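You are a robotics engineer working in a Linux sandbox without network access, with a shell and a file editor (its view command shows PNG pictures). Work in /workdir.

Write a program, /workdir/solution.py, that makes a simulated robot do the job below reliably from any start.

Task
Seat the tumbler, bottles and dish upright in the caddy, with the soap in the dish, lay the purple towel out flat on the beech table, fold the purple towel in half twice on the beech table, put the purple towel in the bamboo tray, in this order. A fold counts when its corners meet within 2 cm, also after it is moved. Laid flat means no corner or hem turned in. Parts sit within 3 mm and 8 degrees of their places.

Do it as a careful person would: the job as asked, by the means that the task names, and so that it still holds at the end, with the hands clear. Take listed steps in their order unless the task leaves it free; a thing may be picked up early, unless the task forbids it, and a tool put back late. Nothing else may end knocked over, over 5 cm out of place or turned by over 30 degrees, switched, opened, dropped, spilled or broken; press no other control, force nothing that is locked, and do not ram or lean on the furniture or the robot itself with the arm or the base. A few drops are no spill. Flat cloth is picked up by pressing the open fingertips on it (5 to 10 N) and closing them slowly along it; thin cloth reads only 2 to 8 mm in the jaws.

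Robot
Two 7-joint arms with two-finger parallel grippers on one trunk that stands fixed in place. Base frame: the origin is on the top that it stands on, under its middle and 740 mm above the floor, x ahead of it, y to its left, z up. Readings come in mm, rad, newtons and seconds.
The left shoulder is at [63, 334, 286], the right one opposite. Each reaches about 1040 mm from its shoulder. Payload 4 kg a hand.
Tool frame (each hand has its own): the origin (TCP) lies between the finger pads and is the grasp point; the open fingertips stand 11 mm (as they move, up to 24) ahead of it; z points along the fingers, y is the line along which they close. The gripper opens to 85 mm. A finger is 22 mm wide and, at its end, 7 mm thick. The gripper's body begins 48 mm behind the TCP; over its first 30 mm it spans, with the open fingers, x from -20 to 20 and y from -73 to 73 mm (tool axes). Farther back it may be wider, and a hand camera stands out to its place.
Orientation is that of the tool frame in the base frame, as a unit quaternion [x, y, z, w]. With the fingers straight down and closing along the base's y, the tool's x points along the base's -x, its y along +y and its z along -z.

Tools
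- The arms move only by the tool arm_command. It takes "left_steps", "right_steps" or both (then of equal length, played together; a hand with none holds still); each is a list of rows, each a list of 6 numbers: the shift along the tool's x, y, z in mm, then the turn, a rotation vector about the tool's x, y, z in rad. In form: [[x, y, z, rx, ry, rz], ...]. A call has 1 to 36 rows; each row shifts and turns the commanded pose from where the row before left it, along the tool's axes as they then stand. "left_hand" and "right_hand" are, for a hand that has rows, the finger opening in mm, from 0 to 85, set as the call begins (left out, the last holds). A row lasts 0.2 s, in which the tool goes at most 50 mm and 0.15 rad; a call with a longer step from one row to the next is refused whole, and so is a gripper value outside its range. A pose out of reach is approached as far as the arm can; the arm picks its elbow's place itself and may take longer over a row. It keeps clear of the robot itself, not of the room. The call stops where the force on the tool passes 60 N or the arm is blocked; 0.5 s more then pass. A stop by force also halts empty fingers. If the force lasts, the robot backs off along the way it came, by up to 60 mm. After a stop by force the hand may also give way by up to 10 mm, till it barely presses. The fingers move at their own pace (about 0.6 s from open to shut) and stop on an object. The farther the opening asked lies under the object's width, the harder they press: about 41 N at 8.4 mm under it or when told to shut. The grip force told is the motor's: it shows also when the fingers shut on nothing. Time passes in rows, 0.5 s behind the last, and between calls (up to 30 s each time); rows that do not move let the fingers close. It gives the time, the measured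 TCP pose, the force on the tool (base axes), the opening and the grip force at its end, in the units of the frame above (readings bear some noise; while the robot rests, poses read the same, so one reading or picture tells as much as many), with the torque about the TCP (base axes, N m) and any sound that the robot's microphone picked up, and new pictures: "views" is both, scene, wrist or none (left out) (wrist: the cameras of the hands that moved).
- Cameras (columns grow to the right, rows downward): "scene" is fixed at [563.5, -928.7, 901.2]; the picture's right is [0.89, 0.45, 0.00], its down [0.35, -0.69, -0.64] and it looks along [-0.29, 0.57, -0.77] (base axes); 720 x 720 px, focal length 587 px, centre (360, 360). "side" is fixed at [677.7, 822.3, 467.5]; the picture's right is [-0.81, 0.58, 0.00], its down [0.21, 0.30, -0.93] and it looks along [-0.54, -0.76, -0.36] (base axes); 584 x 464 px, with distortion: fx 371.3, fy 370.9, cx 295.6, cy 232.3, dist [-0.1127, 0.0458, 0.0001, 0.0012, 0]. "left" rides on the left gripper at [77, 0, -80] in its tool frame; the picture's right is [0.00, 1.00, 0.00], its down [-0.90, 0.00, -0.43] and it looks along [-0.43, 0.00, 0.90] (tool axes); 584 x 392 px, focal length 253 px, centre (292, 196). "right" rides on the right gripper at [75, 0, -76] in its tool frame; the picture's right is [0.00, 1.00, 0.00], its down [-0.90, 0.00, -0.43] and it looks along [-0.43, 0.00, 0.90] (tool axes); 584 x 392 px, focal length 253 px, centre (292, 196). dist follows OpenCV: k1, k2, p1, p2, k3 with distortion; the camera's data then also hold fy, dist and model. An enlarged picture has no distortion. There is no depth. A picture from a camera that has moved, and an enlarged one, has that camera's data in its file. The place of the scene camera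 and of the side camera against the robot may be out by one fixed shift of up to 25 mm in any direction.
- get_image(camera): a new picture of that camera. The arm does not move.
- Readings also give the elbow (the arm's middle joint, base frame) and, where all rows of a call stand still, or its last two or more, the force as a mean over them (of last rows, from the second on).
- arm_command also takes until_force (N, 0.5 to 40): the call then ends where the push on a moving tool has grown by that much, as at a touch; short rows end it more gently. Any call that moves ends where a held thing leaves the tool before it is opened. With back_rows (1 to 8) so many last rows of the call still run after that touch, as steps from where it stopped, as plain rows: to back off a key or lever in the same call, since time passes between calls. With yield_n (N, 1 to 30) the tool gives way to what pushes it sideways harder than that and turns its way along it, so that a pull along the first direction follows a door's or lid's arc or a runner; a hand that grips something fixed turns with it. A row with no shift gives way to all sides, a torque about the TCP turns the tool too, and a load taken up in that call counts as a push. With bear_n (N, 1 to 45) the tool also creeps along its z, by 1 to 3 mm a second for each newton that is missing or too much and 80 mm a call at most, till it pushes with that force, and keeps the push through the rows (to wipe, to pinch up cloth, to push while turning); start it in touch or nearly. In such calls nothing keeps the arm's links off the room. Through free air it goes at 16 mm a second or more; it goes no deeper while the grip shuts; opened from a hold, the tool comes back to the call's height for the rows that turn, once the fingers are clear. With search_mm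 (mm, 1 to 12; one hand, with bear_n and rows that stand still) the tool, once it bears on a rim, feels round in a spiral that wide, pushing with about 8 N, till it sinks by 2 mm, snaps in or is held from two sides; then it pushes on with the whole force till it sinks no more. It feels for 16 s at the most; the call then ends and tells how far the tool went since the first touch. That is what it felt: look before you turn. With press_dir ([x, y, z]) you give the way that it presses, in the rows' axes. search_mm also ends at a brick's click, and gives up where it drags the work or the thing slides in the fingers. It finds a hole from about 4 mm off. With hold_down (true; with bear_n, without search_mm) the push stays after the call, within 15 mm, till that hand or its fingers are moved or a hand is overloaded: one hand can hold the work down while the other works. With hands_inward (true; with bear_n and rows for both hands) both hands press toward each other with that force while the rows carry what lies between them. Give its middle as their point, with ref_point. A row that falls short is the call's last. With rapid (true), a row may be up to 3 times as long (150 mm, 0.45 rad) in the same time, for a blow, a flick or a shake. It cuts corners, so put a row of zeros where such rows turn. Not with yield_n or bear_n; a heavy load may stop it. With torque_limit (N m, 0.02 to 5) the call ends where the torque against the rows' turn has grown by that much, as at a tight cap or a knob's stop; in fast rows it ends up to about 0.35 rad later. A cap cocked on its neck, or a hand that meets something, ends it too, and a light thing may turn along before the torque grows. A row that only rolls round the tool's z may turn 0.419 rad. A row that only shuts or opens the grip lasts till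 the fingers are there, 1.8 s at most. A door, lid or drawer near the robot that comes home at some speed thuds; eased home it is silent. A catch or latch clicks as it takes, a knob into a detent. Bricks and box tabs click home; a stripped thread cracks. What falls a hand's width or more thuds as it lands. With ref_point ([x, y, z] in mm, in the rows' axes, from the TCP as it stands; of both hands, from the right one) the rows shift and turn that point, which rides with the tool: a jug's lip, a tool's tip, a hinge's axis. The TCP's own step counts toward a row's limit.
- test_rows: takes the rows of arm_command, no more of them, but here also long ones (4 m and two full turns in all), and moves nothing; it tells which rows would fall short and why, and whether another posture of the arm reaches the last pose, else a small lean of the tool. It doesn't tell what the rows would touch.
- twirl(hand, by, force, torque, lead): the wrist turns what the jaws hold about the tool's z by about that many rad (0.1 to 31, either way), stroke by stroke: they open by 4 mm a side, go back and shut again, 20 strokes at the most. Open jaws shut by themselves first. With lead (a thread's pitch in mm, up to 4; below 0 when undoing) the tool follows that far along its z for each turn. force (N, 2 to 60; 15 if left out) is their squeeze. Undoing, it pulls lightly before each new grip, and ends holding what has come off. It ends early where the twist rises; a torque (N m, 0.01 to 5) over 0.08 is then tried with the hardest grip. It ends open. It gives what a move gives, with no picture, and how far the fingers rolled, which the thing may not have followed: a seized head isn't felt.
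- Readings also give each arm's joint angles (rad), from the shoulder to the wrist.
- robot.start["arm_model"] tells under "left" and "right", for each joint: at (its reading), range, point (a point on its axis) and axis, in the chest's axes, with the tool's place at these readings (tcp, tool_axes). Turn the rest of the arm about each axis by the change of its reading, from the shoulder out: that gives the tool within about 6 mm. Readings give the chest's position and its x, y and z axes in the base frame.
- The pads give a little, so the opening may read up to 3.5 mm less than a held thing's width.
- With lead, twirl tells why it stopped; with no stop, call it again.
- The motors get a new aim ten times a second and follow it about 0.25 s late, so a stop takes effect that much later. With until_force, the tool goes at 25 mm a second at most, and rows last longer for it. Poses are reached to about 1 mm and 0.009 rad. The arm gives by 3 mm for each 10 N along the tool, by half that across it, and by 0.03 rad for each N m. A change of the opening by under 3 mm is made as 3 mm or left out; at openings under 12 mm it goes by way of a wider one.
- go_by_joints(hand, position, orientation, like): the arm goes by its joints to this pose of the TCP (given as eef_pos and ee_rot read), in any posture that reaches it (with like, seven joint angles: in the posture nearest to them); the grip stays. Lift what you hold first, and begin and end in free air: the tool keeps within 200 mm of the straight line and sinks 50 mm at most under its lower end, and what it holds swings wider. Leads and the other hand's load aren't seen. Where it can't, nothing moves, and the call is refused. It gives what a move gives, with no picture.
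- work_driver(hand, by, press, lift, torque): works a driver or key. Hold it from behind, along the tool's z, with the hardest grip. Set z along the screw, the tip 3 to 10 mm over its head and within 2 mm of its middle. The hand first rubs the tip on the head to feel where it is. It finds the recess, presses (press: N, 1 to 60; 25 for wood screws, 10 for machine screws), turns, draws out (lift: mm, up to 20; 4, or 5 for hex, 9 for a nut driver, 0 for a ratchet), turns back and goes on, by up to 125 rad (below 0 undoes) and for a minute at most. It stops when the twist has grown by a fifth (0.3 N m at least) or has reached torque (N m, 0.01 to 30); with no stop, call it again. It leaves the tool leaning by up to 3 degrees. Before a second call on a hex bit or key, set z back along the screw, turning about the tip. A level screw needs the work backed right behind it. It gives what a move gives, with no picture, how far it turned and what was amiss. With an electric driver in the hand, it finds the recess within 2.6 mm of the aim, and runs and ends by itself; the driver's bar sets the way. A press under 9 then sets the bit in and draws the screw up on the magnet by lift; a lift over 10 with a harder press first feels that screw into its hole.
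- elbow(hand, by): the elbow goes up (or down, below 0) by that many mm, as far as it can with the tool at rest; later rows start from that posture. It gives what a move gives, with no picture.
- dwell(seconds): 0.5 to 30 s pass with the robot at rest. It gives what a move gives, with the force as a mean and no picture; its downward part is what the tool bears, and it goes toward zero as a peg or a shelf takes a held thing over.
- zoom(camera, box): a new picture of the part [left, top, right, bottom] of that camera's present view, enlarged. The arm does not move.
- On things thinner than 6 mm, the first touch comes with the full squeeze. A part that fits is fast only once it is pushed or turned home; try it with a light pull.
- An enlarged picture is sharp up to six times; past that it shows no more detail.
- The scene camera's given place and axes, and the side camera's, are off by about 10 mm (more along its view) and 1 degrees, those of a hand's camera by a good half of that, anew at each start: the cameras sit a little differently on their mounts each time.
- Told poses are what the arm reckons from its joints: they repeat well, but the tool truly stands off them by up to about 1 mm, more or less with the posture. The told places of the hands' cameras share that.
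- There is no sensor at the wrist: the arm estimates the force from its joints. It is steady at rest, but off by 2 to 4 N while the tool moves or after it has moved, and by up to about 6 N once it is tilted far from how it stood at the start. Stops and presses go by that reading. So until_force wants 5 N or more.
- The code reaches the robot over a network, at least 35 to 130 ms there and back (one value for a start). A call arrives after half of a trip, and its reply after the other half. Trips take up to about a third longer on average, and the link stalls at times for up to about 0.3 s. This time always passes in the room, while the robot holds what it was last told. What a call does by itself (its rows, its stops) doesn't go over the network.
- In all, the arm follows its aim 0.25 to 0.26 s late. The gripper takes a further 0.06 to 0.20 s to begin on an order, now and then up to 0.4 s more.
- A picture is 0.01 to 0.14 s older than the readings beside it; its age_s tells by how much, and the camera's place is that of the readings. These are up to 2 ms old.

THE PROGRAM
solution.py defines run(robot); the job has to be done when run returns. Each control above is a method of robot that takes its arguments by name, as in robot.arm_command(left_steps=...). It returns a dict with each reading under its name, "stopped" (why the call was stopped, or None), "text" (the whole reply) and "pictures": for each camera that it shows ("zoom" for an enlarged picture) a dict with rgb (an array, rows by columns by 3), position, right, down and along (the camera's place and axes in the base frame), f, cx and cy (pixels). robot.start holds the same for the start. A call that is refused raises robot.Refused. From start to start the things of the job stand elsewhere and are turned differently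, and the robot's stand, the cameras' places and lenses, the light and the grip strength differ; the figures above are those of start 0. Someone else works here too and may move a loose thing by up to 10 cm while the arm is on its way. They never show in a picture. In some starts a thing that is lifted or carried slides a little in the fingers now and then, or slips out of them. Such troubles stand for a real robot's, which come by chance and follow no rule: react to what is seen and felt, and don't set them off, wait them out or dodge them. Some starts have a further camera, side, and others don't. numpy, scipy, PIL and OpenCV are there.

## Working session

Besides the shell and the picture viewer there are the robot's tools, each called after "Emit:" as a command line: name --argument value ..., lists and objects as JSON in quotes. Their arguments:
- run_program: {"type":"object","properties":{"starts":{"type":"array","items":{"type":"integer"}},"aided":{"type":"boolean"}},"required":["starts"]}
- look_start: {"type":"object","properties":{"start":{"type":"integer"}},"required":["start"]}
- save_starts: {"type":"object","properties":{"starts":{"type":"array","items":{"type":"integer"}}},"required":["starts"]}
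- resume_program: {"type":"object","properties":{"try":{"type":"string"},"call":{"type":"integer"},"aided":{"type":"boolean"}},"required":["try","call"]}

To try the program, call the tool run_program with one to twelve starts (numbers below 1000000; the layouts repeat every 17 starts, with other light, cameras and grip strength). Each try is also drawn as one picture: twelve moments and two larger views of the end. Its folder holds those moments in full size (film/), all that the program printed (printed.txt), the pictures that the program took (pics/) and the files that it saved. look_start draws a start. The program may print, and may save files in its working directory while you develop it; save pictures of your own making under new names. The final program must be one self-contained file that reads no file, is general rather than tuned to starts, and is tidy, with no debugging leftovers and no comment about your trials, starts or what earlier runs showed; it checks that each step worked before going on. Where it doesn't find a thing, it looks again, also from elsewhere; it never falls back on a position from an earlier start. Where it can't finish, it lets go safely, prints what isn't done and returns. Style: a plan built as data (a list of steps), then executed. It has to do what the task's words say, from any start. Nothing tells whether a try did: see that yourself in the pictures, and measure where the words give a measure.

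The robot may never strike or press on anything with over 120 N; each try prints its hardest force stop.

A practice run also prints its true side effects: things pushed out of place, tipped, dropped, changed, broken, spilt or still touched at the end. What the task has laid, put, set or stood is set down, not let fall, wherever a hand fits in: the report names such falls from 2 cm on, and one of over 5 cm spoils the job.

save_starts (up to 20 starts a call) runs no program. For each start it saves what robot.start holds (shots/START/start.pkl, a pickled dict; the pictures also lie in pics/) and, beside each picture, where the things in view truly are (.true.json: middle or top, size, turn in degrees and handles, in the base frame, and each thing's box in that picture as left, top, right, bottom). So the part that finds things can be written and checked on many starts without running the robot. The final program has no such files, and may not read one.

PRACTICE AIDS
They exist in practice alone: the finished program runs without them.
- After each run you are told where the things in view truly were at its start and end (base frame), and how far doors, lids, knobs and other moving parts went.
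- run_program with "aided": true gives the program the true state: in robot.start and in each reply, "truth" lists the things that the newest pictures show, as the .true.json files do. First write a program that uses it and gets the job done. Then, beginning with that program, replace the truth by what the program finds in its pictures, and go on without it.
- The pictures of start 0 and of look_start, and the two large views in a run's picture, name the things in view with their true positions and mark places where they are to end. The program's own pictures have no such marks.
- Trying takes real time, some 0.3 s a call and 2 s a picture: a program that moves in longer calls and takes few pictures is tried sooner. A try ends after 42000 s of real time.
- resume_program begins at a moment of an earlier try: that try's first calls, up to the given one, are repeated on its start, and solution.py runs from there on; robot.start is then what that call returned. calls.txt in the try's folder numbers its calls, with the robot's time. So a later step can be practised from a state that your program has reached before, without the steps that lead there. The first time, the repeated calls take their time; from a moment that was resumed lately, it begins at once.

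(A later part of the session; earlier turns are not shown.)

```bash
cd /workdir; sed -n 1,420p dev/p3_towel.py
```

```text
# ---------------------------------------------------------------- seeing the towel

TOWEL_LONG, TOWEL_SHORT, CLOTH = 497., 300., 4.

# A convex corner of an outline: where it is, its angle, its index on the outline and the directions of its sides.
Corner = namedtuple('Corner', 'point angle index sides')


class Edge(namedtuple('Edge', 'start end whole')):
    """A straight stretch of an outline, with the cloth on its left; `whole` if it is a full side of the towel."""

    @property
    def size(self):
        return length(self.end - self.start)

    @property
    def outward(self):
        return -across(unit(self.end - self.start))


def cloth_mask(view):
    """The patch of purplish pixels that holds the most surely purple ones."""
    red, green, blue = view.logs()
    sure = ndimage.binary_opening((red + blue - 2 * green > 0.3) & (blue > red - 0.05), iterations=2)
    likely = ndimage.binary_opening((red + blue - 2 * green > 0.22) & (blue > green - 0.02) & (red > green + 0.03))
    labels, _ = ndimage.label(sure | likely)
    areas = np.bincount(labels[sure], minlength=1)
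    if areas.max() < 600:
        raise Trouble('the towel is not in view')
    return ndimage.binary_fill_holes(labels == areas.argmax())


def tip_ray(view, distance):
    """The line of sight to the middle of the lowest finger's length of a hanging cloth."""
    rays = view.ray(np.argwhere(cloth_mask(view))[:, ::-1])
    lowest = rays[np.argmin(rays[:, 2] / length(rays[:, :2]))]
    return unit(rays[length(rays - lowest) < 42 / distance].mean(axis=0))


def meeting_point(origins, rays):
    """The point nearest to some lines of sight, and its greatest distance from one of them."""
    aside = np.eye(3) - np.einsum('ni,nj->nij', rays, rays)
    point = np.linalg.solve(aside.sum(axis=0), np.einsum('nij,nj->i', aside, origins))
    return point, length(np.einsum('nij,nj->ni', aside, point - origins)).max()


class Outline:
    """The outline of the purple cloth in a view, taken as lying at the given height."""

    SPACING = 2.

    def __init__(self, view, height=CLOTH):
        self.view, self.height = view, height
        contours, _ = cv2.findContours(cloth_mask(view).astype(np.uint8), cv2.RETR_EXTERNAL, cv2.CHAIN_APPROX_NONE)
        pixels = max(contours, key=len)[::-1, 0].astype(float)
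        pixels = self._sharpened(ndimage.gaussian_filter1d(pixels, 1., axis=0, mode='wrap'))
        points = view.on_plane(pixels, height)[:, :2]
        if cross(points, np.roll(points, -1, axis=0)).sum() < 0:
            points = points[::-1]
        points = np.vstack([points, points[:1]])
        arc = np.r_[0, np.cumsum(length(np.diff(points, axis=0)))]
        self.points = np.array([np.interp(np.arange(0, arc[-1], self.SPACING), arc, c) for c in points.T]).T
        self.seen = view.clear(view.pixel(lifted(self.points, height)))
        moments = cv2.moments(self.points.astype(np.float32))
        self.area = moments['m00']
        self.middle = np.array([moments['m10'], moments['m01']]) / self.area

    def _sharpened(self, pixels):
        """Moves each outline pixel to where the colour changes most."""
        rgb = cv2.GaussianBlur(self.view.rgb.astype(np.float32), (0, 0), 0.8)
        tint = (rgb[..., 2] - rgb[..., 1]) / (rgb.sum(axis=2) + 30)
        normal = across(unit(np.roll(pixels, -2, axis=0) - np.roll(pixels, 2, axis=0)))
        offsets = np.arange(-3, 3.1, 0.5)
        change = np.abs(np.gradient(sample(tint, pixels[:, None] + offsets[:, None] * normal[:, None]), axis=1)) ** 2
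        shift = change @ offsets / (change.sum(axis=1) + 1e-9)
        return pixels + ndimage.gaussian_filter1d(shift, 1., mode='wrap')[:, None] * normal

    def along(self, index, start, stop):
        """Indices of the outline from `start` to `stop` mm past an index (before it, where negative)."""
        steps = np.arange(abs(start), abs(stop) + 1, self.SPACING) * np.sign(stop) / self.SPACING
        return (index + steps.astype(int)) % len(self.points)

    def inward(self, index, span=50):
        """The direction that halves the outline's angle at an index."""
        ends = self.points[[self.along(index, span, span)[0], self.along(index, span, -span)[0]]]
        back, ahead = unit(ends - self.points[index])[::-1]
        return direction(bearing(ahead) + (bearing(back) - bearing(ahead)) % 360 / 2)

    def depth(self, point):
        """How far inside the outline a point lies."""
        return cv2.pointPolygonTest(self.points.astype(np.float32), tuple(map(float, point)), True)

    def corners(self, least, most):
        """Sharp convex corners with straight edges."""
        before, after = (np.roll(self.points, k, axis=0) - self.points for k in (12, -12))
        bend = np.degrees(np.arctan2(cross(after, before), np.sum(after * before, axis=1))) % 360
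        found = []
        for index in np.flatnonzero((bend == ndimage.minimum_filter1d(bend, 25, mode='wrap')) & (bend < 135)):
            sides = [self.along(index, 8, reach) for reach in (50, -50)]
            if not all(self.seen[side].all() for side in sides):
                continue
            lines = [fit_line(self.points[side]) for side in sides]
            (p, u, rough_u), (q, v, rough_v) = lines
            angle = np.degrees(np.arccos(np.clip(u @ v, -1, 1)))
            if not least < angle < most or max(rough_u, rough_v) > 2.:
                continue
            point = p + u * cross(q - p, v) / cross(u, v)
            if length(point - self.points[index]) < 9:
                found.append(Corner(point, angle, index, (u, v)))
        return found

    def straight_run(self, index, way, tolerance=10.):
        """Where the outline stops running straight from an index, forward or back (way 1 or -1)."""
        indices = self.along(index, 8, way * 540)
        for count in range(20, len(indices), 2):
            points = self.points[indices[:count]]
            chord = unit(points[-1] - points[0])
            if np.abs(cross(chord, points - points[0])).max() > tolerance or not self.seen[indices[count]]:
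                break
        return self.points[indices[count - 6]]

    def edges(self):
        """The straight stretches that begin at a square corner and are long enough to hold the towel by."""
        corners, found = self.corners(75, 105), []
        for corner, way in product(corners, (1, -1)):
            end = self.straight_run(corner.index, way)
            mates = [c.point for c in corners if length(c.point - end) < 30]
            end = mates[0] if mates else end
            size = length(end - corner.point)
            whole = bool(mates) and min(abs(size - TOWEL_LONG), abs(size - TOWEL_SHORT)) < 15
            if size > 190:
                found.append(Edge(*(corner.point, end)[::way], whole))
        return found

    def rectangle(self):
        """The least rectangle round the outline: middle, direction of its side nearest to x, and its two sizes."""
        middle, sizes, angle = cv2.minAreaRect(self.points.astype(np.float32))
        quarters = round(angle / 90)
        return np.array(middle), direction(angle - 90 * quarters), np.array(sizes[::-1] if quarters % 2 else sizes)

    def quadrangle(self):
        """Where the lines along the four sides meet: the rear right corner, then on round to the left."""
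        middle, way, sizes = self.rectangle()
        local, lines = (self.points - middle) @ np.column_stack([way, across(way)]), []
        for axis, sign in ((0, -1), (1, -1), (0, 1), (1, 1)):
            side = (sign * local[:, axis] > 0) & (np.abs(local[:, 1 - axis]) < sizes[1 - axis] / 2 - 30)
            lines.append(fit_line(self.points[side])[:2])
        return np.array([p + u * cross(q - p, v) / cross(u, v) for (p, u), (q, v) in zip(lines, lines[1:] + lines[:1])])

    def is_oblong(self, sizes, slack):
        """Whether the outline is a rectangle of these sizes, the first along x, with all its corners out."""
        if not self.seen.all() or np.abs(self.rectangle()[2] - sizes).max() > 40:
            return False
        corners = self.quadrangle()
        sides = np.roll(corners, -1, axis=0) - corners
        strays = np.abs([cross(unit(side), self.points - corner) for side, corner in zip(sides, corners)]).min(axis=0)
        NOTE('oblong', length(sides), np.diff(length(corners[:2] - corners[2:])), strays.max(), np.array([-self.depth(c) for c in corners]))
        return max(np.abs(length(sides) - np.tile(sizes, 2)).max(), strays.max(), *(-self.depth(c) - 2 for c in corners),
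                   np.ptp(length(corners[:2] - corners[2:])) / 2.5) < slack


def track(points, shift, outlines):
    """Points of a cloth's rim have slid by about `shift`: returns a function that tells where any point has gone."""
    middle = points.mean(axis=0)
    shown = [outline.view.clear(outline.view.pixel(lifted(points + shift, outline.height)), 12) for outline in outlines]

    def moved(change, what):
        return middle + shift + change[:2] + (what - middle) @ turn((0, 0, change[2]))[:2, :2].T

    def misses(change):
        depths = [outline.depth(point) for outline, use in zip(outlines, shown) for point in moved(change, points[use])]
        return np.r_[depths, change / (10, 10, 2)]

    def slopes(change):
        return np.column_stack([misses(change + step) - misses(change - step) for step in np.eye(3)]) / 2

    change = np.zeros(3)
    for scale in (15, 3):
        change = least_squares(misses, change, slopes, loss='cauchy', f_scale=scale).x
    NOTE('track', change, np.sum(shown, axis=1), np.mean(np.abs(misses(change)) < 3))
    return partial(moved, change)


def corner_spread(view, corner, sides, height):
    """How far apart the corners of a folded cloth's layers lie, as far as they show in a close view from above.
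    The top layer's edges are the innermost sharp steps in the shading; the other layers show as tips of the outline."""
    scale, slants = np.arange(-20, 80, 0.5), np.arange(-0.3, 0.31, 0.02)
    grid = np.stack(np.meshgrid(scale, scale, indexing='ij'), axis=-1)
    pixels = view.pixel(lifted(corner + grid @ sides, height))
    cloth, shade = sample(cloth_mask(view).astype(float), pixels) > 0.5, sample(view.logs(0.6).mean(axis=0), pixels)
    shade[~ndimage.binary_erosion(cloth, iterations=2, border_value=1)] = np.median(shade[cloth]) - 0.6
    rows, edges = np.flatnonzero(np.abs(scale - 35) < 18), []
    for image in (shade.T, shade):
        steps = ndimage.gaussian_filter(image, 1.4, order=(0, 1)) - ndimage.gaussian_filter(image, (1.4, 4), order=(0, 1))
        lines = np.arange(len(scale))[:, None, None] + slants[:, None] * (rows - rows.mean())
        strength = np.abs(sample(steps, np.stack(np.broadcast_arrays(lines, rows), axis=-1)).mean(axis=-1))
        first = max(np.flatnonzero(strength.max(axis=1) > 0.011).max() - 10, 0)
        line, slant = np.unravel_index(strength[first:].argmax(), strength[first:].shape)
        edges.append((scale[first + line] - 35 * slants[slant], slants[slant]))
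    (a, slant_a), (b, slant_b) = edges
    tips = [grid[cloth][np.argmin(grid[cloth] @ direction(angle))] for angle in range(20, 71, 10)]
    points = np.vstack([np.linalg.solve([[1, -slant_a], [-slant_b, 1]], [a, b]), *tips])
    NOTE('spread', points[0], np.unique(points[1:], axis=0).tolist())
    return length(points[:, None] - points).max()


def fit_line(points):
    """A point of the best line, its direction from the first point to the last, and the points' scatter about it."""
    middle = points.mean(axis=0)
    way = np.linalg.svd(points - middle, full_matrices=False)[2][0]
    way = way * np.sign(way @ (points[-1] - points[0]))
    return middle, way, cross(way, points - middle).std()


# ---------------------------------------------------------------- handling the towel

FINGERTIP = 23.     # ahead of the TCP
PINCH_OPENING, PINCH_FORCE, HEM_INSET = 60, 9, 42.
STACK_OPENING, TOP_LAYER_OPENING = 80, 50
STACK_SLIDE = 44.
DRAWN = 30.     # how far a pinch at an edge draws the cloth in
HALVED, QUARTERED = (247., 300.), (249., 153.)
CORNERS_APART = 19.
TRAY_INSIDE, TRAY_FLOOR = np.array([288., 188.]), 6.
UPRIGHT = np.zeros(2)
FLAT_REAR = 64.
HANG_X, HANG_Y, HANG_HEIGHT, TIP_HEIGHT = 440., -50., 775., 240.

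# A fold carries the edge between the `near` corners (the right hand's, then the left's) over onto the `far` ones. The
# hands pinch at `grips` and let go at `aims`, each given as (inward from its corner, along the edge toward the left hand).
# `fullness` shapes their arc. The outer layer of the second fold has the longer way round and falls short; the first
# fold is laid a little askew, which shares that out between the upper and the lower half of the stack.
Fold = namedtuple('Fold', 'layers near far opening grips aims fullness')
FIRST_FOLD = Fold(1, (1, 2), (0, 3), 60, ((22, 16), (22, -16)), ((61, 3), (58, -21)), (0.96, 0.85, 0.9, 0.8, 0.8, 1))
SECOND_FOLD = Fold(2, (2, 3), (1, 0), STACK_OPENING, ((28, 28), (28, -16)), ((73.5, 34), (73.5, -9)), (0.96, 0.92, 0.9, 0.93, 0.97, 1))


def fingertip(pose):
    return pose.position + FINGERTIP * pose.axes[:, 2]


def level(hand, position, roll, tilt=90., swing=0.):
    """A pose that points toward the other arm's side, with the camera below (roll 0) or above (roll 180)."""
    return Pose(np.array(position, float), 180 + swing + SIDE[hand] * (90 - roll), tilt * direction(swing - 90 * SIDE[hand]))


def from_the_front(hang, x, y):
    """Legs that hang a cloth down before the table and draw it over the front edge till the hands are at (x, y)."""
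    up = [(TABLE_FRONT - 30, y, hang + 45)] + 4 * [(TABLE_FRONT + 55, y, hang + 45)] + [(TABLE_FRONT + 55, y, hang - 50)]
    out = [(TABLE_FRONT + 40 - hang + slope * share * hang, y, share * hang) for share, slope in ((0.7, 0.85), (0.47, 0.7), (0.24, 0.6))]
    return up, out + [(x + 50, y, CLOTH + 36), (x - 3, y, CLOTH + 24), (x, y, CLOTH + 8)]


def with_a_sweep(hang, start, end):
    """Legs that hang a cloth over `start`, brush its hem along the table, and draw it down till the hands are at `end`."""
    start, end = np.array(start, float), np.array(end, float)
    way = unit(end - start)
    return ([(*(start + 60 * way), hang + 50), (*start, hang + 35)],
            [(*(start + 100 * way), hang - 35), (*(end - 30 * way), CLOTH + 36), (*(end + 3 * way), CLOTH + 24), (*end, CLOTH + 8)])


class TowelWork:
    """Works the towel in the free lane of the table between the caddy (at y = low) and the tray (at y = high)."""

    def __init__(self, arms):
        self.arms, self.tray = arms, None
        self.low = self.high = self.middle = self.flat_y = self.fold_y = 0.
        self.spot, self.view = None, None       # where the towel is expected, and its picture if it has lain still since
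        self.spreads = {}                       # how far apart its corners were seen to lie in that time
        self.hangs = self.lays = 0              # how often it has been hung up, and laid out since then
        self.folds = 0                          # how often it has been folded since it lay flat
        self.slack = 0.                         # added to what the checks allow, as the tries go by

    # ---- looking

    def mark_out(self, caddy):
        """Finds the tray and the lane, and has the hands keep off the caddy from now on."""
        self.low = caddy.place(CUBE * caddy.kind.size / 2)[:, 1].max()
        self.arms.move({RIGHT: self.arms.reachable(RIGHT, (400, self.low - 100, 330), 180)})
        self.arms.obstacles = np.vstack([TRUNK_SHAPE] + [balls(*caddy.place([(-110, 0, z), (110, 0, z)]), 42) for z in (14, 64)])
        self.find_tray()
        self.spot = (330, self.flat_y)

    def find_tray(self):
        """Looks for the tray where it was last seen, then from further places."""
        arms, views = self.arms, []
        first = self.tray.position[:2] if self.tray else np.array([390., 250.])
        for shifts in (((0, 70), (0, -40)), ((-60, 230), (40, -170))):
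            for shift in shifts:
                arms.move({LEFT: arms.reachable(LEFT, (*(first + shift), 340), 270)}, openings={LEFT: WIDE_OPEN}, rest=1)
                views.append(arms.view(LEFT))
            tray, share = find_rims(TRAY, views)
            NOTE('tray', tray.position, bearing(tray.axes[:, 0]), share)
            if share > 0.5:
                break
        else:
            raise Trouble('the tray was not found')
        self.tray = Thing(TRAY, tray.position * (1, 1, 0), turn((0, 0, wrap(2 * bearing(tray.axes[:, 0])) / 2)))
        self.high = self.tray.points[:, 1].min() - 3
        self.middle = (self.low + self.high) / 2
        self.flat_y = float(np.clip(-60., self.low + 180, self.high - 165))
        self.fold_y = float(np.clip(-50., self.low + 230, self.high - 192))

    def has_lane(self):
        return self.tray is not None and self.high - self.low > TOWEL_SHORT + 40

    def park(self, hand):
        return self.arms.reachable(hand, (400, self.middle + 340 * SIDE[hand], 330), 180)

    def park_both(self):
        self.arms.move({hand: self.park(hand) for hand in HANDS})
        for hand in HANDS:
            self.arms.straighten(hand)

    def is_parked(self):
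        return all(length(self.arms.position(hand) - self.park(hand).position) < 30 for hand in HANDS)

    def onlooker(self, spot):
        return LEFT if spot[1] > self.high - 100 else RIGHT

    def survey(self):
        """The view that shows most of the towel, taken with the hands empty."""
        arms, spot, outlines = self.arms, self.spot, []
        spares = [(430, self.high), (430, self.low), (200, self.middle), (330, self.middle)]
        for yaw, height in ((270, 370), (180, 420), (270, 440), (180, 440), (270, 440)):
            hand = self.onlooker(spot)
            arms.move({hand: arms.reachable(hand, (*(spot - 20 * direction(yaw)), height), yaw), OTHER[hand]: self.park(OTHER[hand])},
                      openings={hand: WIDE_OPEN})
            try:
                outlines.append(Outline(arms.view(hand)))
            except Trouble:
                spares.append(spares.pop(0))
                spot = spares[-1]
                continue
            if outlines[-1].seen.all() or len(outlines) == 3:
                break
            spot = np.clip(outlines[-1].middle, (220, self.low), (480, self.high + 100))
        if not outlines:
            raise Trouble('the towel was not found')
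        return max(outlines, key=lambda outline: (outline.seen.all(), outline.area)).view

    def outline(self, height=CLOTH):
        self.view = self.view or self.survey()
        return Outline(self.view, height)

    def expect(self, x, y):
        """Notes that the towel is about to be moved to there."""
        self.spot, self.view, self.spreads = (x, y), None, {}

    def is_free(self, point, margin):
        return self.low + margin < point[1] < self.high - margin and 60 + margin < point[0] < TABLE_FRONT - margin

    def within_tray(self, points, margin):
        return np.all(np.abs((points - self.tray.position[:2]) @ self.tray.axes[:2, :2]) < TRAY_INSIDE / 2 - margin)

    # ---- holding

    def holds(self, hand):
        return 0.9 < self.arms.opening(hand) < 45

    def carry(self, paths, step=35., **options):
        self.arms.move(paths, step=step, **options)
        if not all(self.holds(hand) for hand in paths):
            raise Trouble('the cloth slipped out')

    def pinch(self, paths, opening=PINCH_OPENING, force=PINCH_FORCE, slide=np.zeros(3)):
        """Brings the open fingertips down along the paths, presses them on the cloth and shuts them.
        With a `slide`, the hands come down that far short of the paths and make it up as they shut."""
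        arms = self.arms
        paths = {hand: [offset(pose, -slide) for pose in path] for hand, path in paths.items()}
        for extra in (0, 4, 7):
            arms.move(paths, openings={hand: opening + extra for hand in paths})
            arms.grip({hand: opening + extra for hand in paths}, rows=2, bear_n=force + extra)
            if slide.any():
                arms.move({hand: offset(arms.pose(hand), slide) for hand in paths}, step=25, rest=3,
                          openings={hand: 0 for hand in paths}, bear_n=force + extra)
            else:
                arms.grip({hand: 0 for hand in paths}, bear_n=force + extra)
            paths = {hand: [arms.shifted(hand, 20 * UP), path[-1]] for hand, path in paths.items()
                     if not 1.8 < arms.opening(hand) < 45}
            if not paths:
                return
        raise Trouble('the jaws caught no cloth')

    def release(self, hands, opening=WIDE_OPEN, follow=(0., 0.)):
        """Lets go, moving by `follow` as the fingers open and keeping the lower finger off the table, and rises."""
        arms = self.arms
        arms.move({hand: arms.shifted(hand, (*follow, opening / 2 * abs(arms.axes(hand)[2, 1]))) for hand in hands},
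                  step=10, rest=2, openings={hand: opening for hand in hands})
        self.rise(hands)

    def rise(self, hands):
        self.arms.move({hand: [self.arms.shifted(hand, 70 * UP), self.arms.in_the_open(hand, 260)] for hand in hands})

    def withdraw(self, hands):
        """Opens and parks some hands one by one; a hand that is hemmed in waits for the other."""
        arms = self.arms
        for hand in 2 * sorted(hands, key=lambda h: -arms.position(h)[2]):
            with suppress(Trouble):
                arms.move({hand: offset(arms.pose(hand), max(0, 200 - arms.position(hand)[2]) * UP)}, openings={hand: WIDE_OPEN})
                arms.move({hand: self.park(hand)})

    def put_down(self):
        """Lowers whatever cloth the hands hold onto the lane, lets go and takes the hands away."""
        arms = self.arms
        self.expect(*self.spot)
        holding = [hand for hand in HANDS if self.holds(hand)]
        if holding and max(arms.position(hand)[2] for hand in holding) > 90:
            self.withdraw(set(HANDS) - set(holding))
            aside = min(130, length(arms.position(LEFT) - arms.position(RIGHT)) / 2) * (len(holding) - 1)
            self.expect(370, self.middle)
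            with suppress(Trouble):
                arms.move({hand: [arms.reachable(hand, (370, self.middle + aside * SIDE[hand], z), 180 + 90 * SIDE[hand] * (aside > 0))
                                  for z in (420, 70)] for hand in holding}, step=35)
        if holding:
            arms.grip({hand: 60 for hand in holding})
        self.withdraw(HANDS)

    # ---- from a heap to a towel folded along its diagonal
```

```bash
cd /workdir; sed -n 420,760p dev/p3_towel.py
```

```text
    # ---- from a heap to a towel folded along its diagonal

    def hang_from(self, outline):
        """One hand pinches the towel and holds it up: a heap at another end at each try, a folded towel
        by its top layer where the corners meet. Returns that hand."""
        arms = self.arms
        way, inset, height, opening = (225, 70, 18, TOP_LAYER_OPENING) if self.folds else (137 * self.hangs, 40, 12, PINCH_OPENING)
        self.hangs, self.lays, self.folds = self.hangs + (not self.folds), 0, 0
        spots = {index: outline.points[index] + inset * outline.inward(index) for index in range(0, len(outline.points), 3)}
        free = [index for index, spot in spots.items() if self.is_free(spot, 40) or self.within_tray(spot, 48)]
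        if not free:
            raise Trouble('no part of the towel lies free')
        index = max(free, key=lambda i: outline.points[i] @ direction(way))
        hand = LEFT if length(spots[index] - SHOULDER[LEFT][:2]) < 690 else RIGHT
        yaw = easier_yaw(hand, spots[index], bearing(outline.inward(index)))
        floor, top = (TRAY_FLOOR, 480) if self.within_tray(spots[index], 0) else (0, 330)
        self.park_both()
        self.pinch({hand: [arms.reachable(hand, (*spots[index], z + floor), yaw, direction(yaw), ahead=FINGERTIP)
                           for z in (180, 60, height)]}, opening)
        self.carry({hand: [arms.at_height(hand, top), level(hand, (HANG_X, HANG_Y, HANG_HEIGHT), 180)]}, rest=4)
        return hand

    def take_tip(self, hand):
        """Takes the lowest tip of the towel that hangs from the other hand, and returns the distance between the grips."""
        arms, holder, side = self.arms, OTHER[hand], SIDE[hand]

        def sight(shift):
            arms.move({hand: level(hand, (HANG_X + shift, HANG_Y + 190 * side, TIP_HEIGHT + 55), 0)},
                      openings={hand: WIDE_OPEN}, rest=1)
            view = arms.view(hand)
            return view.origin, tip_ray(view, 270)

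        for swing in (0, 0, 35, 35, -35, -35):
            if swing:
                self.carry({holder: level(holder, arms.position(holder), 180, swing=swing)}, rest=8)
            origin, ray = sight(0)
            rise = TIP_HEIGHT - origin[2] - ray[2] * (HANG_Y - origin[1]) / ray[1]
            lift = np.clip(arms.position(holder)[2] + (max(rise, -130) if rise < 25 else rise + 30), 470, HANG_HEIGHT + 40)
            self.carry({holder: level(holder, (HANG_X, HANG_Y, lift), 180, swing=swing)}, rest=2)
            if rise < -130 and lift > 470:
                continue
            tip, miss = meeting_point(*map(np.array, zip(sight(-80), sight(80))))
            if miss > 12 or length(tip - (HANG_X, HANG_Y, TIP_HEIGHT)) > 150 or tip[2] < 200:
                continue
            arms.move({hand: [level(hand, tip + (0, back * side, 0), 0) for back in (110, 50, -5)]}, step=30)
            arms.grip({hand: 0})
            if self.holds(hand):
                return length(arms.position(hand) - arms.position(holder))
        raise Trouble('the hanging tip was not caught')

    def hand_over(self, hand, distance):
        """Both hands hold the towel: this one takes it up, and the other lets go."""
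        arms, other, aside = self.arms, OTHER[hand], max(60., 0.25 * distance)
        self.carry({hand: [level(hand, (HANG_X, HANG_Y + aside * SIDE[hand], 520), 90),
                           level(hand, (HANG_X, HANG_Y, HANG_HEIGHT), 180)],
                    other: [level(other, (HANG_X, HANG_Y + aside * SIDE[other], 520), 90),
                            level(other, (HANG_X, HANG_Y + 1.6 * aside * SIDE[other], HANG_HEIGHT - 0.65 * distance), 0, 70)]})
        arms.grip({other: WIDE_OPEN})
        arms.move({other: arms.pose(other)._replace(position=arms.position(other) - 50 * arms.axes(other)[:, 2])}, rest=3)

    def lay_diagonal(self, distance):
        """The hands hold opposite corners: the towel is drawn out and laid down doubled, which bares a short edge."""
        arms, angle = self.arms, 72
        line, ahead = direction(angle), direction(angle - 90)
        yaws = {LEFT: angle + 180, RIGHT: angle + 40}
        end = np.array([400, max(self.low + 80, -260)])
        self.carry({hand: arms.reachable(hand, (400, -20 + 0.36 * distance * SIDE[hand], 480), yaws[hand],
                                         lean=np.array([0., -35. * SIDE[hand]])) for hand in HANDS})

        def places(*stations):
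            return {RIGHT: [arms.reachable(RIGHT, (*(end - back * ahead), z), yaws[RIGHT]) for back, z in stations],
                    LEFT: [arms.reachable(LEFT, (*(end - back * ahead + (distance - 8) * line), max(z, 70)), yaws[LEFT])
                           for back, z in stations]}
        self.carry(places((200, 420), (280, 350)), rest=3)
        self.carry(places((280, 290), (240, 235), (110, 110), (0, 42)))
        self.release([LEFT])

    def lay_by_ear(self):
        """The right hand holds a corner of the doubled towel: the left takes the next one, and they lay the towel out."""
        arms, held = self.arms, self.arms.position(RIGHT)[:2]
        arms.move({LEFT: arms.reachable(LEFT, (*(held + (-90, 270)), 260), 270)}, openings={LEFT: WIDE_OPEN})
        ears = [corner for corner in Outline(arms.view(LEFT)).corners(70, 110)
                if 140 < length(corner.point - held) < TOWEL_SHORT + 10 and self.is_free(corner.point, 40)]
        if not ears:
            raise Trouble('no corner lies next to the held one')
        ear = min(ears, key=lambda corner: corner.point[0])
        along, inward = sorted(ear.sides, key=lambda side: side @ (ear.point - held))
        point = ear.point + 16 * along + HEM_INSET * inward
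        hang = TOWEL_LONG - 50
        plan = self.plan_hold([point, point + 250 * along], 82, from_the_front(hang, FLAT_REAR + 45, self.flat_y), holding=RIGHT)
        for leg, hand in product((plan or [])[1:], HANDS):     # the pinch lies farther down the towel than the other grip
            leg[hand] = [offset(pose, -20 * SIDE[hand] * min(pose.position[2] / hang, 1) * UP) for pose in leg[hand]]
        self.drape(plan, (-10, 0), holding=RIGHT)

    def open_up(self, outline):
        """A hanging towel ends in a corner, and one that hangs from a corner ends in the opposite one."""
        hand = OTHER[self.hang_from(outline)]
        distance = self.take_tip(hand)
        for _ in range(5):
            self.hand_over(hand, distance)
            hand = OTHER[hand]
            distance = self.take_tip(hand)
            if distance > 495 and hand == LEFT:
                self.lay_diagonal(distance)
                return self.lay_by_ear()
        raise Trouble('no two opposite corners were caught')

    # ---- two hands side by side

    def abreast(self, stations, span, flips, tip=(0., 0.), pinching=False):
        """Paths for the fingertips of both hands; a station is the place midway and the bearing from right to left."""
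        paths = {hand: [] for hand in HANDS}
        for point, height, angle in stations:
            line = direction(angle)
            for spread in range(0, 31, 5):
                poses = {hand: self.arms.reachable(hand, (*(point + SIDE[hand] * span / 2 * line), height),
                                                   angle + flips[hand], line if pinching else None,
                                                   tip - SIDE[hand] * spread * line, FINGERTIP) for hand in HANDS}
                if arms_gap(poses) > 15:
                    break
            else:
                raise Trouble('the hands would touch')
            for hand, pose in poses.items():
                paths[hand].append(pose._replace(position=pose.position + 11 * np.sin(np.radians(length(pose.lean))) * UP))
        return paths

    def plan_abreast(self, span, *legs, holding=None):
        """Paths for legs of stations, each with its lean, with the hands turned as suits them best; None if none do."""
        plans = []
        for flips in ({LEFT: a, RIGHT: b + 20 * (holding == RIGHT)} for a, b in product((0, 180), repeat=2)):
            try:
                paths = [self.abreast(stations, span - 3 * (n > 0), flips, tip, n == 0) for n, (stations, tip) in enumerate(legs)]
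            except Trouble:
                continue
            if holding and abs(wrap(paths[0][holding][0].yaw - self.arms.pose(holding).yaw)) > 90:
                continue
            poses = {hand: [pose for path in paths for pose in path[hand]] for hand in HANDS}
            twist = np.abs(np.unwrap([[last_joint(hand, p) for p in poses[hand]] for hand in HANDS], period=360)).max()
            if twist < 160:
                plans.append((twist / 10 + sum(length(path[hand][-1].lean) for path in paths for hand in HANDS), paths))
        return min(plans, key=lambda plan: plan[0], default=(0, None))[1]

    def plan_hold(self, points, final, legs, thickness=CLOTH, holding=None, lift=100, tip=UPRIGHT):
        """Plans to pinch the towel across the line through two points and to carry it along legs of places;
        `final` is then the bearing from the right hand to the left."""
        first = final + wrap(2 * (bearing(points[1] - points[0]) - final)) / 2
        middle = np.mean(points, axis=0)
        legs = [([(np.array(place[:2]), place[2], final) for place in places], UPRIGHT) for places in legs]
        legs[0][0][:0] = [(middle, lift, first)] if lift else []
        down = [(middle, z, first) for z in (200, 50, thickness - 1)]
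        return self.plan_abreast(length(points[1] - points[0]), (down, tip), *legs, holding=holding)

    def take(self, plan, holding=None, **pinching):
        """Carries out the first two legs of a plan: the pinch and the lift."""
        if plan is None:
            raise Trouble('the hands cannot take this hold')
        if not holding:
            self.park_both()
        self.pinch({hand: path for hand, path in plan[0].items() if hand != holding}, **pinching)
        self.carry(plan[1], rest=3)

    def drape(self, plan, follow, **taking):
        self.take(plan, **taking)
        self.carry(plan[2], step=30)
        self.release(HANDS, PINCH_OPENING + 10, follow)

    # ---- laying flat

    def hem_points(self, outline, edge):
        """The places nearest to an edge's ends where both fingers land on cloth that lies on the table."""
        along, inward, points = unit(edge.end - edge.start), -edge.outward, []
        for end, way in ((edge.start, along), (edge.end, -along)):
            for distance in range(16, 130, 4):
                rim = outline.points[np.argmin(length(outline.points - end - distance * way)
                                               + 3 * np.abs((outline.points - end) @ way - distance))]
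                point = rim + HEM_INSET * inward
                fingers = [point + k * PINCH_OPENING / 2 * inward for k in (-1, 1)]
                if outline.depth(fingers[1]) > 12 and all(self.is_free(f, 0) for f in fingers):
                    points.append(point)
                    break
        return points if len(points) == 2 and length(points[1] - points[0]) > 165 else None

    def plan_lay(self, points, edge):
        """Plans to hang the towel from a short edge and lay it out along x, with that hem hanging over the table's front."""
        along = unit(edge.end - edge.start)
        y = self.flat_y + np.sign(along[1]) * ((np.mean(points, axis=0) - (edge.start + edge.end) / 2) @ along)
        hang = TOWEL_LONG - HEM_INSET - PINCH_OPENING / 2
        return self.plan_hold(points, 90, with_a_sweep(hang, (115, max(y, -80)), (TABLE_FRONT + 20, y)))

    def unfold(self, outline):
        """Pinches only the top layer of the halved towel, at its hem, and lays the towel out again."""
        edge, self.folds, self.lays = Edge(*outline.quadrangle()[[3, 0]], True), 0, 1
        along, inward = unit(edge.end - edge.start), -edge.outward
        points = np.array([edge.start + 22 * along, edge.end - 22 * along]) + 52 * inward
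        self.drape(self.plan_lay(points, edge), (30, 0), opening=TOP_LAYER_OPENING)

    def draw_back(self, edge):
        """Presses two fingertips on the towel near its rear edge and slides it into its place."""
        arms, along = self.arms, unit(edge.start - edge.end)
        down, back = {}, {}
        for hand in HANDS:
            start = (edge.start + edge.end) / 2 - 35 * across(along) + 100 * SIDE[hand] * along
            end = np.array([FLAT_REAR + 35, self.flat_y + 100 * SIDE[hand]])
            last = arms.reachable(hand, (*end, CLOTH + 4), 180, lean=np.array([-15., 0.]), ahead=FINGERTIP)
            down[hand] = [last._replace(position=last.position + (*(start - end), rise)) for rise in (150, 40, 2)]
            back[hand] = np.r_[end - start, 0]
        self.park_both()
        arms.move(down, openings={hand: 0 for hand in HANDS})
        arms.grip({hand: 0 for hand in HANDS}, rows=2, bear_n=8)
        arms.move({hand: arms.pose(hand)._replace(position=arms.position(hand) + back[hand]) for hand in HANDS},
                  step=10, bear_n=8)
        self.rise(HANDS)

    def spread(self):
        """Brings the towel a stage nearer to lying flat, by the means that suits how it lies."""
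        outline = self.outline()
        edges = [edge for edge in outline.edges() if edge.size < TOWEL_SHORT + 25 and outline.area > 90000]
        NOTE('edges', *[(e.start.round().tolist(), e.end.round().tolist(), e.whole) for e in edges])
        self.expect(330, self.flat_y)
        self.slack += 0.2
        if self.folds == 1 and np.abs(outline.rectangle()[2] - HALVED).max() < 50:
            return self.unfold(outline)
        self.folds *= outline.area < 55000
        for edge in edges:
            if (edge.whole and edge.outward[0] < -0.9 and edge.start[0] + edge.end[0] > 2 * (FLAT_REAR + 20)
                    and outline.points[:, 0].max() > TABLE_FRONT + 5):
                return self.draw_back(edge)
        for edge in sorted(edges, key=lambda e: -2 * e.whole - e.size / 1000 - 1.2 * e.outward[0]):
            points = self.lays < 2 and self.hem_points(outline, edge)
            plan = points and self.plan_lay(points, edge)
            if plan:
                self.lays += 1
                return self.drape(plan, (30, 0))
        return self.open_up(outline)

    def is_flat(self):
        outline = self.outline()
        return (outline.is_oblong((TOWEL_LONG, TOWEL_SHORT - 3), 7 + self.slack)
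                and outline.points[:, 0].max() < TABLE_FRONT + 12)

    # ---- folding

    def fold_over(self, fold, pull=(0., 0.)):
        """Pinches an edge, draws the towel along by `pull`, and lays the edge where the opposite one is then seen."""
        arms, height = self.arms, fold.layers * CLOTH
        outline = self.outline(height)
        near, far = outline.quadrangle()[[fold.near, fold.far], :]
        way, line = unit(np.mean(far - near, axis=0)), unit(far[1] - far[0])
        points, goals, drawn = near + np.dot(fold.grips, (way, line)), far + np.dot(fold.aims, (-way, line)), pull - DRAWN * way
        start, end = points.mean(axis=0) + pull, goals.mean(axis=0) + drawn
        crease, radius = (start + end) / 2, length(end - start) / 2
        arc = [(*(crease - share * radius * np.cos(angle) * way), share * radius * np.sin(angle) + rise)
               for angle, share, rise in zip(np.radians([30, 60, 90, 120, 150, 180]), fold.fullness,
                                             np.linspace(2 * height, 11 * fold.layers + 12, 6))]
        plan = self.plan_hold(points, bearing(line), (arc[:3], arc[3:]), height, lift=0, tip=2.5 * fold.layers * way)
        self.expect(*(crease + radius * way * 0.65))
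        self.take(plan, opening=fold.opening, force=PINCH_FORCE + fold.layers - 1)
        rim = outline.points[(outline.points - far[1]) @ way > -45]
        moved = track(rim[::3], drawn, [Outline(arms.view(hand), height) for hand in HANDS])
        shifts = {hand: np.r_[goal - fingertip(plan[2][hand][-1])[:2], 0] for hand, goal in zip((RIGHT, LEFT), moved(goals))}
        NOTE('far', *moved(far), 'shifts', *shifts.values())
        self.carry({hand: [offset(pose, shifts[hand]) for pose in plan[2][hand]] for hand in HANDS}, step=20)
        self.folds, self.lays = fold.layers, 0
        self.brush_open(way, {LEFT: 11 * fold.layers + 1, RIGHT: 15 * fold.layers - 3})

    def brush_open(self, way, tops):
        """Lets go of the hem that the pinch has turned up, and turns it down like a page with the shut fingers."""
        arms = self.arms
        arms.grip({hand: PINCH_OPENING for hand in HANDS}, rows=2)
        poses = arms.poses()

        def stroke(*stations):
            return {hand: [arms.reachable(hand, (*(fingertip(pose)[:2] + ahead * way), tops[hand] + rise), pose.yaw,
                                          lean=pose.lean, ahead=FINGERTIP)
                           for ahead, rise in stations] for hand, pose in poses.items()}
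        arms.move(stroke((0, 47), (-33, 47)), step=25)
        LOOK(arms)
        arms.grip({hand: 0 for hand in HANDS})
        arms.move(stroke((-33, 1), (-5, 1), (25, 8), (50, 11), (85, 7)), step=10)
        LOOK(arms)
        self.rise(HANDS)

    def fold_lengthwise(self):
        """Folds the front half back, after drawing the towel so far forward that the fold comes to lie near the table's edge."""
        rear = self.outline().quadrangle()[[0, 3]].mean(axis=0)
        self.fold_over(FIRST_FOLD, (TABLE_FRONT - HALVED[0] - DRAWN - 30, self.fold_y) - rear)

    def corners_meet(self, index, height):
        """Looks straight down on a corner of the folded towel, numbered as in its quadrangle."""
        if index not in self.spreads:
            arms, corners = self.arms, self.outline(height).quadrangle()
            corner, sides = corners[index], unit(corners[[(index + 1) % 4, index - 1]] - corners[index])
            hand, lean = self.onlooker(corners.mean(axis=0)), np.array([0., 12.])
            place = np.r_[corner, 330] - tool_axes(270, lean) @ arms.lenses[hand].origin
            arms.move({hand: arms.reachable(hand, place, 270, lean=lean), OTHER[hand]: self.park(OTHER[hand])},
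                      openings={hand: WIDE_OPEN}, rest=1)
            view = arms.view(hand, lifted(corner + (30 + 50 * CUBE[:, :2]) @ sides, height))
            self.spreads[index] = corner_spread(view, corner, sides, height)
            NOTE('corner', index, corner, self.spreads[index])
        return self.spreads[index] < CORNERS_APART

    def is_halved(self):
        outline = self.outline(2 * CLOTH)
        return (outline.is_oblong(HALVED, 16 + self.slack) and outline.points[:, 1].max() < self.high - 28
                and all(self.corners_meet(index, 2 * CLOTH) for index in (0, 3)))

    def fold_across(self):
        self.fold_over(SECOND_FOLD)

    def is_quartered(self):
        return self.outline(3 * CLOTH).is_oblong(QUARTERED, 15 + self.slack) and self.corners_meet(0, 4 * CLOTH)

    # ---- into the tray

    def put_in(self):
        """Pinches the folded towel along its last fold, and draws it down into the tray with its hems trailing."""
        arms, (middle, along, sizes) = self.arms, self.outline(4 * CLOTH).rectangle()
        self.park_both()
        self.find_tray()
        centre, axis, aside = self.tray.position[:2], self.tray.axes[:2, 0], self.tray.axes[:2, 1]
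        points = middle + (sizes[1] / 2 - 55 - STACK_SLIDE) * across(along) + np.outer((-85, 85), along)
        legs = [[(*(centre + y * aside), z) for y, z in leg] for leg in ([(-62, 105)], [(-56, 78), (-36, 56), (-8, 36), (7, 23)])]
        plans = (self.plan_hold(points, bearing(sign * axis), legs, 4 * CLOTH + 2) for sign in (1, -1))
        plan = next(filter(None, plans), None)
        self.expect(*middle)
        self.take(plan, opening=STACK_OPENING, force=PINCH_FORCE + 3, slide=np.r_[-STACK_SLIDE * across(along), 0])
        self.expect(*centre)
        self.carry(plan[2], step=10)
        for opening, shift, drop in ((0, 0, 0), (40, 11, 2), (60, 10, 4), (STACK_OPENING, 9, 7)):   # draws out what was pinched up
            arms.move({hand: offset(arms.pose(hand), (*(shift * aside), -drop)) for hand in HANDS}, step=6, rest=2,
                      openings={hand: opening for hand in HANDS}, bear_n=PINCH_FORCE + 4)
        self.rise(HANDS)

    def is_in_tray(self):
        outline = self.outline(TRAY_FLOOR + 3 * CLOTH)
        NOTE('in tray', *outline.rectangle(), outline.area)
        return (self.within_tray(outline.points, -4) and np.abs(outline.rectangle()[2] - QUARTERED).max() < 25 + self.slack
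                and self.corners_meet(0, TRAY_FLOOR + 4 * CLOTH))
```

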